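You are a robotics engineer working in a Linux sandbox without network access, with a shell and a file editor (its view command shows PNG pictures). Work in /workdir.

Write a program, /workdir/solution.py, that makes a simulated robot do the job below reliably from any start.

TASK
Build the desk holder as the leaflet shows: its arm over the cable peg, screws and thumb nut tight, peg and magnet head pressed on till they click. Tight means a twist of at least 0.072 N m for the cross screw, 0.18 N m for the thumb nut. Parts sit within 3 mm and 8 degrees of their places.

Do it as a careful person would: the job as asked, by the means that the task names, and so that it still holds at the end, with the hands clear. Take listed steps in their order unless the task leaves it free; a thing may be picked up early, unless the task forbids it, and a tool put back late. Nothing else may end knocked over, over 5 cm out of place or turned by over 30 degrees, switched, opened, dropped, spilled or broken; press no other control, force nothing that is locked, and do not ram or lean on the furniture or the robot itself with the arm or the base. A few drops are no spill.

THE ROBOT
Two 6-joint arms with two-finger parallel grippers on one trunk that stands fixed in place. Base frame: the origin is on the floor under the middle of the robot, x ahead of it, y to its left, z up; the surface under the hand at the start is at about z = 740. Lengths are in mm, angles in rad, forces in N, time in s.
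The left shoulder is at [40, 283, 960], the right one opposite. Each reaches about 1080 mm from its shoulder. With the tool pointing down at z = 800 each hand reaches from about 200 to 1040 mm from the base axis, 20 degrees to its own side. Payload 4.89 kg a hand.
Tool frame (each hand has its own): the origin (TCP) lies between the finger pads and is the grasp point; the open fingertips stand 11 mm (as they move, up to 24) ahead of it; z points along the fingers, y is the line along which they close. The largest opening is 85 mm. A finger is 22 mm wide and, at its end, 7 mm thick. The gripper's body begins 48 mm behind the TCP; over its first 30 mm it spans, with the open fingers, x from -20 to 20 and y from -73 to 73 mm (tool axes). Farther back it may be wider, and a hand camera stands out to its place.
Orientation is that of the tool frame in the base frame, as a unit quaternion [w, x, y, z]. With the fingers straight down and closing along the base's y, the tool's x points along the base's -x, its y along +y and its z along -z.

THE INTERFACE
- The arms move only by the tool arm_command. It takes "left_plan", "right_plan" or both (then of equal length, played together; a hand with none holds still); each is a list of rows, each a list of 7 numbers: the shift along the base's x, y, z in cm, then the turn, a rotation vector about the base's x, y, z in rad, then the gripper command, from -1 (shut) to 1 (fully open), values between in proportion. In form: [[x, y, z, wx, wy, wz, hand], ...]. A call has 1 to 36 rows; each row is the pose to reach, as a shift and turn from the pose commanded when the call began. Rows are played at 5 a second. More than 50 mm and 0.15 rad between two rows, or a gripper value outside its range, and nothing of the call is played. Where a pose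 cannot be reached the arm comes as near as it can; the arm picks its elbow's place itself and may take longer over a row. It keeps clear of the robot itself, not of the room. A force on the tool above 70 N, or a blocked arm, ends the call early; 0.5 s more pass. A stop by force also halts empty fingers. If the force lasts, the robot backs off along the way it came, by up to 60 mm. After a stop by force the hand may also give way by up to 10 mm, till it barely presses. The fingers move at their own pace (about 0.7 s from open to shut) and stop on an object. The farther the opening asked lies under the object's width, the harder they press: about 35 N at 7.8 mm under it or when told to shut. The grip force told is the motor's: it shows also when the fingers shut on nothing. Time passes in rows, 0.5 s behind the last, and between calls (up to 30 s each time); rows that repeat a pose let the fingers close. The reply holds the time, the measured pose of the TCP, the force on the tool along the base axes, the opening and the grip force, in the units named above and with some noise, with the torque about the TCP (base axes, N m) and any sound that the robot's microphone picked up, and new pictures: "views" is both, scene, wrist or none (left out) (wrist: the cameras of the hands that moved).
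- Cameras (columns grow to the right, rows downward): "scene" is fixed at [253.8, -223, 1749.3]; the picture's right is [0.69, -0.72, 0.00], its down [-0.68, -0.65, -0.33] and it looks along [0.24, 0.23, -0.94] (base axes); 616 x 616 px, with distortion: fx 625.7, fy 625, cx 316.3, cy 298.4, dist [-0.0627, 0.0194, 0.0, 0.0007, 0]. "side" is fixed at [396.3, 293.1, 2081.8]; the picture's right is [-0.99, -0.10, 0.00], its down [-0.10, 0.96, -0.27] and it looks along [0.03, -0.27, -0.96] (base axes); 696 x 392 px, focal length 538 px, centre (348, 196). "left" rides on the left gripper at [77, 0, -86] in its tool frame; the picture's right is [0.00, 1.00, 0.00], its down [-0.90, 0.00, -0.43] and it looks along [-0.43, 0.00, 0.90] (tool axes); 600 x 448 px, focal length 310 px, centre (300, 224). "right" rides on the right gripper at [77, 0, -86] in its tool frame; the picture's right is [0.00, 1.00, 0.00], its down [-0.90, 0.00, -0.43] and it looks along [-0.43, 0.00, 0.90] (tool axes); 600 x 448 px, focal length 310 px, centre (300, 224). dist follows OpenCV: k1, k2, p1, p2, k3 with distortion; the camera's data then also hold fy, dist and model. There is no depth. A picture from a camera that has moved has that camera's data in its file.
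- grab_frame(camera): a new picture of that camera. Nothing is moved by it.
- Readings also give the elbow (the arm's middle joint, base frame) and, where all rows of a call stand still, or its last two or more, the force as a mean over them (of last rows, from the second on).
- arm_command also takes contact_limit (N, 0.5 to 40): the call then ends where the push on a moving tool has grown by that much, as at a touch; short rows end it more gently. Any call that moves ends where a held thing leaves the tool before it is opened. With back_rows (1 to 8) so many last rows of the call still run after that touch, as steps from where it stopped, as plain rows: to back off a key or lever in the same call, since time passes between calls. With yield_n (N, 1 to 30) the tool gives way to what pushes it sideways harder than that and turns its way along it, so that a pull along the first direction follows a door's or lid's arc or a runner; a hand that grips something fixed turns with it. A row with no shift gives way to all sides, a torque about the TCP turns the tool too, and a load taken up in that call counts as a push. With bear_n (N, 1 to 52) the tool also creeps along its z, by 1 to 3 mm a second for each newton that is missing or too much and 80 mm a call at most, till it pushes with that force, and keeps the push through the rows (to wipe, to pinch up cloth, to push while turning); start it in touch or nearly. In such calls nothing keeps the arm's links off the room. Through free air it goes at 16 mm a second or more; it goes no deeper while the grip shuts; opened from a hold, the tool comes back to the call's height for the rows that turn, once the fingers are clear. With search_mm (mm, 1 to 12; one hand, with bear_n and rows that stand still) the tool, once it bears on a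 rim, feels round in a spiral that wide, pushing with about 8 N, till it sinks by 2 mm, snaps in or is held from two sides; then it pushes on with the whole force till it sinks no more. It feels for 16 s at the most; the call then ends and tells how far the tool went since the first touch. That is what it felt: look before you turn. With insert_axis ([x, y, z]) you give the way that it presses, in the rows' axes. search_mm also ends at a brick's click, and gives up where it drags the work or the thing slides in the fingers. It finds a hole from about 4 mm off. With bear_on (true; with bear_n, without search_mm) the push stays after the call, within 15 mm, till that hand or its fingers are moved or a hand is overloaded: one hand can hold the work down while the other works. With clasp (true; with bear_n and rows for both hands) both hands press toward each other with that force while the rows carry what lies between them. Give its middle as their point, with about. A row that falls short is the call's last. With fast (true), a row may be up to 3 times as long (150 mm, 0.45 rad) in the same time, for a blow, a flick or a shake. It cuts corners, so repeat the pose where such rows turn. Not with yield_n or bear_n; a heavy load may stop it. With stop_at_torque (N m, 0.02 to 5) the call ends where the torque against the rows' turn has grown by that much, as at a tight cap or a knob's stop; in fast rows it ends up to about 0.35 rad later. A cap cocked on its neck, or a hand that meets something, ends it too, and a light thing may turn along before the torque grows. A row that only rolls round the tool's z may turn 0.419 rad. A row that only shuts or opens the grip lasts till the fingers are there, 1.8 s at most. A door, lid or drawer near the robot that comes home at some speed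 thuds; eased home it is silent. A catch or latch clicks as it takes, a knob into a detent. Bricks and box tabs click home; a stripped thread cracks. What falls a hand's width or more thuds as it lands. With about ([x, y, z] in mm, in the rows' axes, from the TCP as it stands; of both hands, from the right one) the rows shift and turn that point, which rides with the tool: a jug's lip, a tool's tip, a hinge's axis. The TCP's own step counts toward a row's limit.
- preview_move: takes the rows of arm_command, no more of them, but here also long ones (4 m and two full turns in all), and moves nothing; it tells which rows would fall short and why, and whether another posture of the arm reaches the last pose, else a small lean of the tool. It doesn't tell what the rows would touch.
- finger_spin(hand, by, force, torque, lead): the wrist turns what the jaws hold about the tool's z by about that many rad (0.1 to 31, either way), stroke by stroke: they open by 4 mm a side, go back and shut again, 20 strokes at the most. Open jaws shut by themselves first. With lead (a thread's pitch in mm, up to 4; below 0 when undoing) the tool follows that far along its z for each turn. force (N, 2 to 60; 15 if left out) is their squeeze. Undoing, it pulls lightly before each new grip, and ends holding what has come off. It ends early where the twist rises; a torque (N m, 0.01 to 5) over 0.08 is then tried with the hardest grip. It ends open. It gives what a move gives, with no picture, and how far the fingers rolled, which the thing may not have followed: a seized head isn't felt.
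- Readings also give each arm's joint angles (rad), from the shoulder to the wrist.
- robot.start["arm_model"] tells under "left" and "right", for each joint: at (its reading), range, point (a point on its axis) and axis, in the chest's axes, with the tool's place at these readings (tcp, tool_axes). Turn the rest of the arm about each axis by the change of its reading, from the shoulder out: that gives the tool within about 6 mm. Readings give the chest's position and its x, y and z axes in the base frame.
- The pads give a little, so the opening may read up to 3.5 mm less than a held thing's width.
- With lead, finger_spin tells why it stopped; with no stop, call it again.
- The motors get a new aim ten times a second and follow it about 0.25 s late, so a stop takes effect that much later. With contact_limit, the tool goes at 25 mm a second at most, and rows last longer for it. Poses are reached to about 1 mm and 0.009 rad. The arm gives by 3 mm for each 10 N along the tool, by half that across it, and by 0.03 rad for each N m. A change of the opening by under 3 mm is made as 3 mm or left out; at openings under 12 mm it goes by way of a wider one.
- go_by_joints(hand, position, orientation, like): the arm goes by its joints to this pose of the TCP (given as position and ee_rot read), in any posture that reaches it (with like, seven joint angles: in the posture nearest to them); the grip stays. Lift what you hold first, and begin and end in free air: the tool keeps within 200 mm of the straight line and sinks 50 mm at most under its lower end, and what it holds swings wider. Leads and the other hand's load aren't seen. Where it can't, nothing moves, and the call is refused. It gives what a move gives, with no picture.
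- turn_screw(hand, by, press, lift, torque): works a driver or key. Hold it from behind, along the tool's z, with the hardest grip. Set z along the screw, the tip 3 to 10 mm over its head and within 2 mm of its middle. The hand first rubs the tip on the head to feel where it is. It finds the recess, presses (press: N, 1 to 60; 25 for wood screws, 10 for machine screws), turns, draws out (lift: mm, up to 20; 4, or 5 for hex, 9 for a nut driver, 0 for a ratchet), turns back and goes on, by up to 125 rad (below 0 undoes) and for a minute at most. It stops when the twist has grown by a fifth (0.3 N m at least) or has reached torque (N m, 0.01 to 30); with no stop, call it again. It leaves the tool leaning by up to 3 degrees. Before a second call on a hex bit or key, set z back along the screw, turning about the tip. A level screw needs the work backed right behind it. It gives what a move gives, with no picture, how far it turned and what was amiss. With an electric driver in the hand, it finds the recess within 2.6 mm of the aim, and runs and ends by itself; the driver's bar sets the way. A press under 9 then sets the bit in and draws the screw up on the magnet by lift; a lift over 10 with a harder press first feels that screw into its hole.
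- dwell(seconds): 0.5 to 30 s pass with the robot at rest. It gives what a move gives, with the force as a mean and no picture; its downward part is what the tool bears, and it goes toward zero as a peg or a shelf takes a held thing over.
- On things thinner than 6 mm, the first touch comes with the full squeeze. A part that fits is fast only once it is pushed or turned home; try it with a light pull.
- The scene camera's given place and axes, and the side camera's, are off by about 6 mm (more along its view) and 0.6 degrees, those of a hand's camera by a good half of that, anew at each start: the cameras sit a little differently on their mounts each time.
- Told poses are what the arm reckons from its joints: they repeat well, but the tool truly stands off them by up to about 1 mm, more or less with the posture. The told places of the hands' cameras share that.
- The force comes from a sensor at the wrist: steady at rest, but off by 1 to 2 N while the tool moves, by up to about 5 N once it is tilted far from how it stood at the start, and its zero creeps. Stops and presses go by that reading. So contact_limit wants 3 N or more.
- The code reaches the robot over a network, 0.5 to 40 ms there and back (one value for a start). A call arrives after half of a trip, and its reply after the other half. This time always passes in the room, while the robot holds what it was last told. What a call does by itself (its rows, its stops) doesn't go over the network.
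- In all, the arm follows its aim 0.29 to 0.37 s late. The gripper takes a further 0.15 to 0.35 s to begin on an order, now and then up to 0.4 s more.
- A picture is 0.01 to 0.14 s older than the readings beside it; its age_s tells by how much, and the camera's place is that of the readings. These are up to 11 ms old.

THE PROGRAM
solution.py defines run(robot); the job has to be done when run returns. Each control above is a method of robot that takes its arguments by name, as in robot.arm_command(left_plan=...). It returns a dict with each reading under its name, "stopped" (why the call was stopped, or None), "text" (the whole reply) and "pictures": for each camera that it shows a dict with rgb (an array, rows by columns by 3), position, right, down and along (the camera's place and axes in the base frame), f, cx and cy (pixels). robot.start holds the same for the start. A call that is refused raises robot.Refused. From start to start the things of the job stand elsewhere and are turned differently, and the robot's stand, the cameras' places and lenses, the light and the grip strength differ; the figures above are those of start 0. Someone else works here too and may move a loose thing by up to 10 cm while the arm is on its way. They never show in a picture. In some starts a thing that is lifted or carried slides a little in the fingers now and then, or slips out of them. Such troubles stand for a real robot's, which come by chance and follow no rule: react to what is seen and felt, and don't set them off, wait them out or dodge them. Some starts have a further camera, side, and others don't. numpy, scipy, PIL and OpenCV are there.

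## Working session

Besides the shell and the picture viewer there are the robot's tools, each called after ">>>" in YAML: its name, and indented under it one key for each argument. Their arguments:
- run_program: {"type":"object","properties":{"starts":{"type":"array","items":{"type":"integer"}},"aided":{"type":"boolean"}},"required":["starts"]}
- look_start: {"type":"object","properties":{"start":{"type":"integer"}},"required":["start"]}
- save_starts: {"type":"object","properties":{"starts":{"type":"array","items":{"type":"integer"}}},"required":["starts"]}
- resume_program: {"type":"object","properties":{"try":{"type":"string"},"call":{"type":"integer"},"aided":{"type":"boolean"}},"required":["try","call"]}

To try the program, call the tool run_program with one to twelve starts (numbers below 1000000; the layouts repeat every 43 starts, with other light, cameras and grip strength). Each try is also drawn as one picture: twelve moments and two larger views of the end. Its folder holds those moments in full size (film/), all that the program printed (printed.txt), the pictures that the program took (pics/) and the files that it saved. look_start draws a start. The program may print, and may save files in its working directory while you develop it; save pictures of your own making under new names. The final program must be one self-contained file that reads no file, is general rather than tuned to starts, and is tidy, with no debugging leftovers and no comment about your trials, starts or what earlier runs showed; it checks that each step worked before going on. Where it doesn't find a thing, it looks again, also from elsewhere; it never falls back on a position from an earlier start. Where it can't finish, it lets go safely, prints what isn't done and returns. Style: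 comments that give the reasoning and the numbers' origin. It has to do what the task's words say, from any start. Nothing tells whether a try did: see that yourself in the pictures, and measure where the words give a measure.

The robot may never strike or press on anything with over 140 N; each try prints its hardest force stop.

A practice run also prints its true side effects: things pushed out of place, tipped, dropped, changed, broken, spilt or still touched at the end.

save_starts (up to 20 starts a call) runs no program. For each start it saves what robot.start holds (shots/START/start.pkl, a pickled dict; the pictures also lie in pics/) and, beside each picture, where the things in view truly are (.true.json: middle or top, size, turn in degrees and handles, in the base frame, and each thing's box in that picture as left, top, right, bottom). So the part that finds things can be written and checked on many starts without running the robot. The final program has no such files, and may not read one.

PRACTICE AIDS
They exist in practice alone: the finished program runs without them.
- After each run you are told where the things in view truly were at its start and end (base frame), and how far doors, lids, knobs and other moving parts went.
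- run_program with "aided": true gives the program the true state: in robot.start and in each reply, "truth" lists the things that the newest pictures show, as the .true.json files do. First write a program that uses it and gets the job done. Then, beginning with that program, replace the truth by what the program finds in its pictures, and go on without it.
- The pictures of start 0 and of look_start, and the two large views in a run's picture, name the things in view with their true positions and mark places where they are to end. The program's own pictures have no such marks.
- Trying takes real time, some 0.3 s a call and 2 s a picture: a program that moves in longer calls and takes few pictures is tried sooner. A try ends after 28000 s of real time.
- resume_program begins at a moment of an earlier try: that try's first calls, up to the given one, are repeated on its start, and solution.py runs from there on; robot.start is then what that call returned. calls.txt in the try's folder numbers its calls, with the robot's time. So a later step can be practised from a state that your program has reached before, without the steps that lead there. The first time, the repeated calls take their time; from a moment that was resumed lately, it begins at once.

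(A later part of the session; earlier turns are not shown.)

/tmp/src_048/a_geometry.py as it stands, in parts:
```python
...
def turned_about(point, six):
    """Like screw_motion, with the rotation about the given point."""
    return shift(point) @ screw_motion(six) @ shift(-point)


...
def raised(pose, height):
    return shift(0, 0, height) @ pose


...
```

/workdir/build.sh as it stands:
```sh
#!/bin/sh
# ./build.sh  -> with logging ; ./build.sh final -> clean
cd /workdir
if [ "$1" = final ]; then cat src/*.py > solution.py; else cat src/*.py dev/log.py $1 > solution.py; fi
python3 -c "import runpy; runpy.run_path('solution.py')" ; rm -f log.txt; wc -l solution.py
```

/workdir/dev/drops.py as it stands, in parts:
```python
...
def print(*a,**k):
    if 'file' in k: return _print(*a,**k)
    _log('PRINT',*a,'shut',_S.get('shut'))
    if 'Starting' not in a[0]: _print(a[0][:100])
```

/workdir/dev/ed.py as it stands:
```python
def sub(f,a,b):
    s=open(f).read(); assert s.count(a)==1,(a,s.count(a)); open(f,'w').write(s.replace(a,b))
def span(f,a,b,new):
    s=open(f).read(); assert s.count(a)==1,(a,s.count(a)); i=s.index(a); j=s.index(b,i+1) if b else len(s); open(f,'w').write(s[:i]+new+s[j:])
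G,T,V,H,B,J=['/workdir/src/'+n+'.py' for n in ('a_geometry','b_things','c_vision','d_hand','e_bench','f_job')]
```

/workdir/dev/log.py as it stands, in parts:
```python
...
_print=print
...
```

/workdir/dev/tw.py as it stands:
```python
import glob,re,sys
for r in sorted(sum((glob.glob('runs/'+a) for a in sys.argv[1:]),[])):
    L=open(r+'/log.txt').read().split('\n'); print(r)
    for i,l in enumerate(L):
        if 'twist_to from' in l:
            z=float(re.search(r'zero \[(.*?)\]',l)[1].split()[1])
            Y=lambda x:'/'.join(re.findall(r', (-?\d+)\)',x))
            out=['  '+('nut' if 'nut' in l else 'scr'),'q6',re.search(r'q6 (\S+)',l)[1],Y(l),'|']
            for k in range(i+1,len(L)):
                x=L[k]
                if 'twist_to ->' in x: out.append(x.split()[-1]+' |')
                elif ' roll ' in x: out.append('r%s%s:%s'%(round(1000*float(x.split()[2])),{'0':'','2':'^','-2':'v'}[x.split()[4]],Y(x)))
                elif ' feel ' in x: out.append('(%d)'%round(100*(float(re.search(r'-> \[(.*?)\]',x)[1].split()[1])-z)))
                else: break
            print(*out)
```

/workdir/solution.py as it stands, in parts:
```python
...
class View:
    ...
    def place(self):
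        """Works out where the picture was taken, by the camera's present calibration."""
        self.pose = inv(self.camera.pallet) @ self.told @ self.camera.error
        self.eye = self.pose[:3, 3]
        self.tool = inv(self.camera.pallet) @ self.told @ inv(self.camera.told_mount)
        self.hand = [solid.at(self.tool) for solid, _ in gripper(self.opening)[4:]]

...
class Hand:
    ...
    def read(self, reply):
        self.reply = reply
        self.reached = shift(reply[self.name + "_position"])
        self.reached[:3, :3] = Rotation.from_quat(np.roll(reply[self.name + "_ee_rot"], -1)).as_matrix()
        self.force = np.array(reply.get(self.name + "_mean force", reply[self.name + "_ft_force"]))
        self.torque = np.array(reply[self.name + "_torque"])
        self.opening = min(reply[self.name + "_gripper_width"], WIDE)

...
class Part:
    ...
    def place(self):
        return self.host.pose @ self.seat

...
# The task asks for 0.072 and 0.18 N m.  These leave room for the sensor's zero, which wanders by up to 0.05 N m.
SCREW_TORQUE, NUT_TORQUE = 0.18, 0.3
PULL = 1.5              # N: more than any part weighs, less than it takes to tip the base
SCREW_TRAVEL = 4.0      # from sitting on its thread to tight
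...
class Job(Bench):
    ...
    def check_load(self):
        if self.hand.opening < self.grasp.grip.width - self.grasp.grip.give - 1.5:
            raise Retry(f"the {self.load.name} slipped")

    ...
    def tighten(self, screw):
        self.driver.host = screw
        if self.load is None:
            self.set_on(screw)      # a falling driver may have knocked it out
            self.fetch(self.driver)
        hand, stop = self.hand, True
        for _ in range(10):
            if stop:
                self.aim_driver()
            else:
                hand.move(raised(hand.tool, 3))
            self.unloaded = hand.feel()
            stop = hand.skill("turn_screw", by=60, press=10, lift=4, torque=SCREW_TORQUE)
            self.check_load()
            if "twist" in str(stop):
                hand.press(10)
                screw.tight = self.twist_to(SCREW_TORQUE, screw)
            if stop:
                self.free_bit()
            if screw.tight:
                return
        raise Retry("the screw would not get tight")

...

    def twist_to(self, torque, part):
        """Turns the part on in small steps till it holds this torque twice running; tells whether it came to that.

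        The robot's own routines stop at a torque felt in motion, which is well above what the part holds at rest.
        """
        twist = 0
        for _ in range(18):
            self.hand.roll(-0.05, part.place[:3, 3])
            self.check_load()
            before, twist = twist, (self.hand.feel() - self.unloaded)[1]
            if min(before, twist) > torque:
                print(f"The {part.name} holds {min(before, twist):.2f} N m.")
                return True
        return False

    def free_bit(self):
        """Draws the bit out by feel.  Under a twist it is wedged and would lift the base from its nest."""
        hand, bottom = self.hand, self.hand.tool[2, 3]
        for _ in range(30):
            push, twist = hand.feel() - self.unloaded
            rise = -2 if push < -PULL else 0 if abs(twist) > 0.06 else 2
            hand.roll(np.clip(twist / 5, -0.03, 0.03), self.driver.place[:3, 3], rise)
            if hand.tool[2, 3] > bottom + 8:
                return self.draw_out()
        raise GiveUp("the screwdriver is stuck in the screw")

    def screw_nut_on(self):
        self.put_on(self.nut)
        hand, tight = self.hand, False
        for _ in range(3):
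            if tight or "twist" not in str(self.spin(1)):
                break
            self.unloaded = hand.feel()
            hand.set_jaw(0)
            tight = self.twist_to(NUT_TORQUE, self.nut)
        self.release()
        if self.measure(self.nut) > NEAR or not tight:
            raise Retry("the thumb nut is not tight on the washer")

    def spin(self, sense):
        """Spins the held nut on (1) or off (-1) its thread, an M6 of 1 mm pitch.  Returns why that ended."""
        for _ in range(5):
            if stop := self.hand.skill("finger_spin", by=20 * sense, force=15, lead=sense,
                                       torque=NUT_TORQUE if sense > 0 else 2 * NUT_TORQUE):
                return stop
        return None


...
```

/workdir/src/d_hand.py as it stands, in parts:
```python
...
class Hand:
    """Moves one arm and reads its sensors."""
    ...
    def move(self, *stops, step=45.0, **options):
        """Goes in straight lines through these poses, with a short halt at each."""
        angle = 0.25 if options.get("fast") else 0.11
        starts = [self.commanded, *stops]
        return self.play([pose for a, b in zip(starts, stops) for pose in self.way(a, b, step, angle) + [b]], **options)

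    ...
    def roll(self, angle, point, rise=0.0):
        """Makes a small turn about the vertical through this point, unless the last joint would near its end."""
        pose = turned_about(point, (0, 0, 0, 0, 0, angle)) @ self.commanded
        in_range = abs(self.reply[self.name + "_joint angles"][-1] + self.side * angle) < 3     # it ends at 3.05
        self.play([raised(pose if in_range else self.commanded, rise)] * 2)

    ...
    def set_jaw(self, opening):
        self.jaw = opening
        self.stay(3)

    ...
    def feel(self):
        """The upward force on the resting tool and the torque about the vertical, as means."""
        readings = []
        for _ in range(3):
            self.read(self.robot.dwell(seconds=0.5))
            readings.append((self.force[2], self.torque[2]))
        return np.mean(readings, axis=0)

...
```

>>> run_program:
  starts: [144]
  aided: true

```text
start 144: the program ran to its end; ended at 1747 s after 924 calls; force stops 0; side effects: none; picture: runs/055_start144/film.png
truly, at the start (base frame, mm): flanged column middle [644.0, 43.0, 815.0], turned -108.0 degrees; foot cover middle [441.0, 116.0, 759.0], turned 100.0 degrees; holder arm middle [610.0, -210.0, 773.0], turned -90.0 degrees; nylon washer middle [495.0, -210.0, 762.0], turned -90.0 degrees; cross screw middle [515.0, 90.0, 771.0], turned -90.0 degrees; cross screw middle [515.0, 40.0, 771.0], turned -90.0 degrees; thumb nut middle [393.0, -221.0, 759.0], turned 2.0 degrees; magnet head middle [564.0, -348.0, 761.0], turned -86.0 degrees; cable peg middle [656.0, -252.0, 764.0], turned -105.0 degrees; cross screwdriver middle [553.0, 178.0, 854.0], turned 81.0 degrees; green-sealed box middle [648.0, 385.0, 807.0], turned -90.0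 degrees; weighted base middle [575.0, -80.0, 758.0], turned -90.0 degrees; red-sealed box middle [706.0, 383.0, 807.0], turned -90.0 degrees; desk holder pallet middle [535.0, -80.0, 781.0], turned -90.0 degrees; blue-sealed box middle [764.0, 385.0, 807.0], turned -90.0 degrees; ribbed foam stand middle [735.0, 385.0, 757.0], turned -90.0 degrees
truly, at the end (base frame, mm): flanged column middle [600.0, -80.0, 824.0], turned -91.0 degrees; foot cover middle [600.0, -79.0, 768.0], turned 90.0 degrees; holder arm middle [575.0, -80.0, 879.0], turned -91.0 degrees; nylon washer middle [600.0, -81.0, 878.0], turned -95.0 degrees; thumb nut middle [600.0, -80.0, 887.0], turned -49.0 degrees; magnet head middle [548.0, -79.0, 892.0], turned -88.0 degrees; cable peg middle [547.0, -80.0, 767.0], turned -105.0 degrees; export carton back bottom flap middle [646.0, 635.0, 751.0], turned to 0.0 degrees (shut 90.0, open 0.0); green-sealed box middle [648.0, 385.0, 807.0], turned -90.0 degrees
truly, parts that move: export carton back bottom flap turns from 90 (shut) to 0 (open) degrees: 0 at the start, 0 to 0 on the way, 0 at the end; export carton right bottom flap turns from 90 (shut) to 0 (open) degrees: -0 at the start, -0 to -0 on the way, -0 at the end
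The screw holds 0.19 N m.
The screw holds 0.18 N m.
Starting over with setting the arm on: stopped in row 4 (right hand): the held thing left the tool; the comman
The thumb nut holds 0.34 N m.
The desk holder is built.
```

```bash
cd /workdir; ./build.sh final; cmp solution.py dev/clean_053.py; python3 dev/tw.py '055*' | grep -v scr | cut -c1-700; grep -E "finger_sp|twist_to from" runs/055_start144/log.txt | cut -c1-220
```

```text
2065 solution.py
runs/055_start144
  nut q6 -0.89 2/130/-16 | r-50:1/129/-18 (16) r-50:1/129/-21 (21) r-50:1/129/-23 (19) r-50:1/129/-26 (20) r-50:1/129/-28 (27) r-50:1/129/-31 (23) r-50:1/129/-33 (25) r-50:1/129/-36 (31) r-50:1/129/-39 (26) r-50:1/129/-41 (32) r-50:1/129/-44 (29) r-50:1/129/-46 (34) r-50:1/129/-49 (35)
  673 twist_to from q6 -0.372 zero [ 0.03 -0.02] [('screw', -109, 767, -105), ('screw', -51, 763, 139)]
 1021 twist_to from q6 -1.286 zero [-1.4  -0.04] [('screw', -109, 763, 7), ('screw', -51, 763, 129)]
 1501    #791 finger_sp {} p [600.6, -80.6, 910.1] F [-0.3, 0.2, -0.7] T -0.02 w 42.2 ['fingers rolled: 17.279', 'strokes: 7']
 1566    #792 finger_sp {} p [600.5, -80.4, 907.3] F [-0.1, 0.1, -0.3] T -0.03 w 42.2 ['fingers rolled: 15.708', 'strokes: 6']
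 1604    #793 finger_sp {} p [600.2, -80.9, 906.8] F [0.0, 0.2, 0.0] T -0.03 w 42.2 ['fingers rolled: 5.096', 'strokes: 4', 'stopped: the twist at the wrist rose to the torque asked for']
 1608 twist_to from q6 -0.89 zero [-0.2  -0.03] [('screw', -109, 763, 2), ('screw', -51, 763, 130), ('b nut', -80, 887, -16)]
```

```bash
cd /workdir && python3 - <<'EOF'
L=[l.split() for l in open('runs/054_start144/calls.txt')]
t=[float(l[1]) for l in L]
def show(a,b): print(a,' '.join('%s%.1f'%(L[i][3][0],t[i]-t[i-1]) for i in range(a-1,b) if L[i][3][0] in 'af'))
show(750,834); show(835,911); show(912,994); show(1014,1030); show(1046,1062); show(1078,1094); show(1110,1126); show(1130,1190)
EOF
ls runs/054_start144/film runs/054_start144 | tr '\n' ' '
```

```text
750 a1.3 a1.3 a1.7 a1.7 f66.5 f64.9 f35.6 a1.8 a1.1 a1.1 a1.1 a1.1 a1.0 a1.0 a1.1 a1.1 a1.1 a1.1 a1.1 a1.0 a1.1 a1.1 a1.1 a1.1 a1.1 a1.0
835 f12.5 a1.6 a1.1 a1.1 a1.1 a1.0 a1.0 a1.1 a1.1 a1.1 a1.1 a1.0 a1.0 a1.0 a1.1 a1.1 a1.1 a1.1 a1.0 a1.0
912 f21.1 a1.6 a1.1 a1.1 a1.1 a1.1 a1.0 a1.0 a1.1 a1.1 a1.1 a1.1 a1.1 a1.0 a1.1 a1.1 a1.1 a1.1 a1.1 a1.0 a1.7 a1.5 a1.7 a2.1
1014 a1.5 a1.3 a1.1 a1.7 f13.0 a1.9 a1.5 a1.4 a1.1 a1.7 a1.5
1046 a1.5 a1.0 a1.1 a1.7 f46.6 a1.6 a1.5 a3.5 a1.1 a1.8 a1.5
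1078 a1.4 a1.1 a1.3 a1.9 f15.4 a1.9 a1.5 a1.4 a1.1 a1.7 a1.5
1110 a1.5 a1.3 a1.3 a1.6 f70.9 f64.8 f62.2 a1.2 a1.5 a2.1
1130 a1.3 a1.2 a1.3 a1.7 f65.2 f63.1 f37.9 a1.7 a1.1 a1.1 a1.0 a1.0 a1.1 a1.1 a1.1 a1.1 a1.0 a1.0 a1.1 a1.7 a1.5
runs/054_start144: calls.txt film film.png pics printed.txt solution.py  runs/054_start144/film: 00_0s.png 01_53s.png 02_120s.png 03_174s.png 04_246s.png 05_459s.png 06_765s.png 07_1247s.png 08_1462s.png 09_1756s.png 10_2249s.png 11_2575s.png 
```

```bash
cd /workdir && grep "plan \[thumb" runs/055_start144/log.txt | cut -c1-200; grep -n finger_spin runs/055_start144/calls.txt; grep -h -E "finger_sp.*twist" runs/0[345]*/log.txt | sed 's/.* p \[[^,]*,[^,]*, \([0-9.]*\)\].*/\1/' | sort -n | tr '\n' ' '; sed -n '/^class Camera/,/def take/p' src/c_vision.py
cat > dev/x9.py <<'EOF'
def run(robot):
    name=min(('left','right'),key=lambda n:robot.start[n+'_position'][2])
    h=Hand(robot,name); h.jaw=42; first=h.tool; axis=first[:3,3].copy(); dz=h.reached[2,3]-first[2,3]
    def yaw():
        return [int(t['yaw']) for t in robot.grab_frame(camera=name).get('truth') or [] if t['name']=='thumb nut'][0]
    y0=yaw()
    for i,z in enumerate((907,913,911,909,905,915,911,907)):
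        h.set_jaw(42); h.move(turned_about(axis,(0,0,z-dz-first[2,3],0,0,1.2+0.13*i))@first)
        zero=h.feel(); h.set_jaw(0); out=[]; w=h.opening
        for k in range(14):
            h.roll(-0.1,axis); out.append('%d'%round(100*(h.feel()-zero)[1])+(str(h.reply.get('heard')) if h.reply.get('heard') else ''))
            if k%7==6: out.append('[%d]'%((y0-yaw())%360))
        back=np.radians((y0-yaw()+180)%360-180)
        h.move(turned_about(axis,(0,0,0,0,0,back))@h.commanded)
        _print(z,'w',w,'F',h.reply[name+'_finger_force'],*out,'undone to',(y0-yaw()+180)%360-180)
    h.set_jaw(42); h.move(raised(h.tool,50))
EOF
./build.sh dev/x9.py
```

```text
 1399 plan [thumb nut] -> plan left pick[-142 -141 27 lean 0 0 spin -90] put[65 -1 155 lean 0 0 spin -90] open41 grip[0 0 9]/6.0 w27.0 a-0.0 final=1 v87
791:791 1500.9 s finger_spin
792:792 1565.8 s finger_spin
793:793 1603.5 s finger_spin
905.5 906.1 906.1 906.3 906.7 906.8 906.8 906.9 907.0 907.1 907.5 907.6 907.7 907.8 907.8 907.9 907.9 907.9 908.0 908.0 908.1 908.1 908.2 908.2 908.2 908.5 908.6 908.6 908.9 908.9 908.9 909.2 909.2 909.2 909.3 909.3 909.3 909.4 909.5 909.7 909.8 909.8 910.0 910.1 910.2 910.3 910.3 910.4 911.0 912.6 913.2 class Camera:
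    """A hand camera's calibration: its error on the mount, and the pallet's pose as this arm reckons it.

    The told place is off by several mm, far more than the parts' play.  The labels on the mat, seen with the
    hand turned different ways, tell that error from the pallet's pose.
    """

    def __init__(self):
        self.pallet = self.first_guess = shift(0, 0, 740 - TABLE_Z)
        self.error = self.told_mount = np.eye(4)
        self.cast = np.zeros(2, np.float32)
        self.unknowns = np.zeros(12)
        self.mounts, self.casts, self.sightings = [], [], []

    def take(self, picture, tool_in_base, opening):
2184 solution.py
```

>>> resume_program:
  try: "055_start144"
  call: 793
  aided: true

```text
start 144: the program ran to its end; ended at 2170 s after 539 calls; force stops 0; side effects: none; picture: runs/056_start144/film.png
truly, at the start (base frame, mm): flanged column middle [644.0, 43.0, 815.0], turned -108.0 degrees; foot cover middle [441.0, 116.0, 759.0], turned 100.0 degrees; holder arm middle [610.0, -210.0, 773.0], turned -90.0 degrees; nylon washer middle [495.0, -210.0, 762.0], turned -90.0 degrees; cross screw middle [515.0, 90.0, 771.0], turned -90.0 degrees; cross screw middle [515.0, 40.0, 771.0], turned -90.0 degrees; thumb nut middle [393.0, -221.0, 759.0], turned 2.0 degrees; magnet head middle [564.0, -348.0, 761.0], turned -86.0 degrees; cable peg middle [656.0, -252.0, 764.0], turned -105.0 degrees; cross screwdriver middle [553.0, 178.0, 854.0], turned 81.0 degrees; green-sealed box middle [648.0, 385.0, 807.0], turned -90.0 degrees; weighted base middle [575.0, -80.0, 758.0], turned -90.0 degrees; red-sealed box middle [706.0, 383.0, 807.0], turned -90.0 degrees; desk holder pallet middle [535.0, -80.0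, 781.0], turned -90.0 degrees; blue-sealed box middle [764.0, 385.0, 807.0], turned -90.0 degrees; ribbed foam stand middle [735.0, 385.0, 757.0], turned -90.0 degrees
truly, at the end (base frame, mm): flanged column middle [600.0, -80.0, 824.0], turned -90.0 degrees; foot cover middle [600.0, -80.0, 768.0], turned 90.0 degrees; holder arm middle [575.0, -80.0, 879.0], turned -92.0 degrees; nylon washer middle [600.0, -81.0, 878.0], turned -96.0 degrees; thumb nut middle [600.0, -80.0, 887.0], turned -20.0 degrees; magnet head middle [564.0, -348.0, 761.0], turned -86.0 degrees; cable peg middle [547.0, -80.0, 767.0], turned -104.0 degrees; weighted base middle [575.0, -80.0, 758.0], turned -90.0 degrees; desk holder pallet middle [535.0, -80.0, 781.0], turned -90.0 degrees; desk holder leaflet middle [844.0, -77.0, 873.0], turned -88.0 degrees; cross screwdriver middle [553.0, 177.0, 854.0], turned 77.0 degrees
truly, parts that move: export carton back bottom flap turns from 90 (shut) to 0 (open) degrees: 0 at the start, 0 to 0 on the way, 0 at the end; export carton right bottom flap turns from 90 (shut) to 0 (open) degrees: -0 at the start, -0 to -0 on the way, -0 at the end
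907 w 28.1 F 32.6 16 13 12 0 22 22 19 [15] 29 31 34 33 36 27 27 [36] undone to 23
913 w 27.4 F 31.2 -2 17 32 25 24 24 19 [28] 17 11 2 27 29 26 25 [31] undone to 21
911 w 27.7 F 32.1 13 0 23 31 28 27 21 [28] 21 15 11 0 23 33 28 [31] undone to 13
909 w 27.7 F 32.1 10 -2 19 25 27 33 24 [29] 25 23 20 16 9 2 34 [31] undone to 5
905 w 27.7 F 31.7 9 -3 14 18 25 32 32 [29] 38 31 32 26 26 20 19 [43] undone to 41
915 w 0.0 F 25.6 2 1 2 3 3 2 2 [41] 4 2 2 3 3 3 3 [41] undone to 41
911 w 28.1 F 32.0 16 10 -2 19 25 26 20 [45] 16 18 15 7 9 29 23 [48] undone to 11
907 w 26.2 F 32.0 13 18 22 22 28 25 25 [45] 25 22 18 11 5 -6 31 [47] undone to 4
```

```bash
cd /workdir; ./build.sh final; cmp solution.py dev/clean_053.py
```

```text
2065 solution.py
```

```bash
cd /workdir && python3 - <<'EOF'
exec(open('/workdir/dev/ed.py').read())
sub(J,'''SCREW_TORQUE, NUT_TORQUE = 0.18, 0.3
''','''SCREW_TORQUE, NUT_TORQUE = 0.18, 0.23
FINGER_TIGHT = 0.3      # N m: aimed at for the nut; about there the pads begin to slip over its knurl
''')
sub(J,'''screw.tight = self.twist_to(SCREW_TORQUE, screw)''','''screw.tight = self.twist_to(SCREW_TORQUE, screw) > SCREW_TORQUE''')
sub(J,'''tight = self.twist_to(NUT_TORQUE, self.nut)''','''tight = self.twist_to(FINGER_TIGHT, self.nut) > NUT_TORQUE''')
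sub(J,'''torque=NUT_TORQUE if sense > 0 else 2 * NUT_TORQUE''','''torque=FINGER_TIGHT if sense > 0 else 2 * FINGER_TIGHT''')
span(J,'''    def twist_to(self, torque, part):''','''    def free_bit(self):''','''    def twist_to(self, torque, part):
        """Turns the part on in small steps toward this torque.  Returns the most that it held twice running.

        The robot's own routines stop at a torque felt in motion, which is well above what the part holds at rest.
        """
        twist = most = 0
        for _ in range(18):     # more than from one flat of the nut to the next
            self.hand.roll(-0.05, part.place[:3, 3])
            self.check_load()
            before, twist = twist, (self.hand.feel() - self.unloaded)[1]
            most = max(most, min(before, twist))
            if most > torque:
                break
        print(f"The {part.name} holds {most:.2f} N m.")
        return most

''')
EOF
./build.sh final; awk 'length>120' solution.py; diff dev/clean_053.py solution.py | grep -c '^[<>]'; cp solution.py dev/clean_057.py
```

```text
2067 solution.py
24
```

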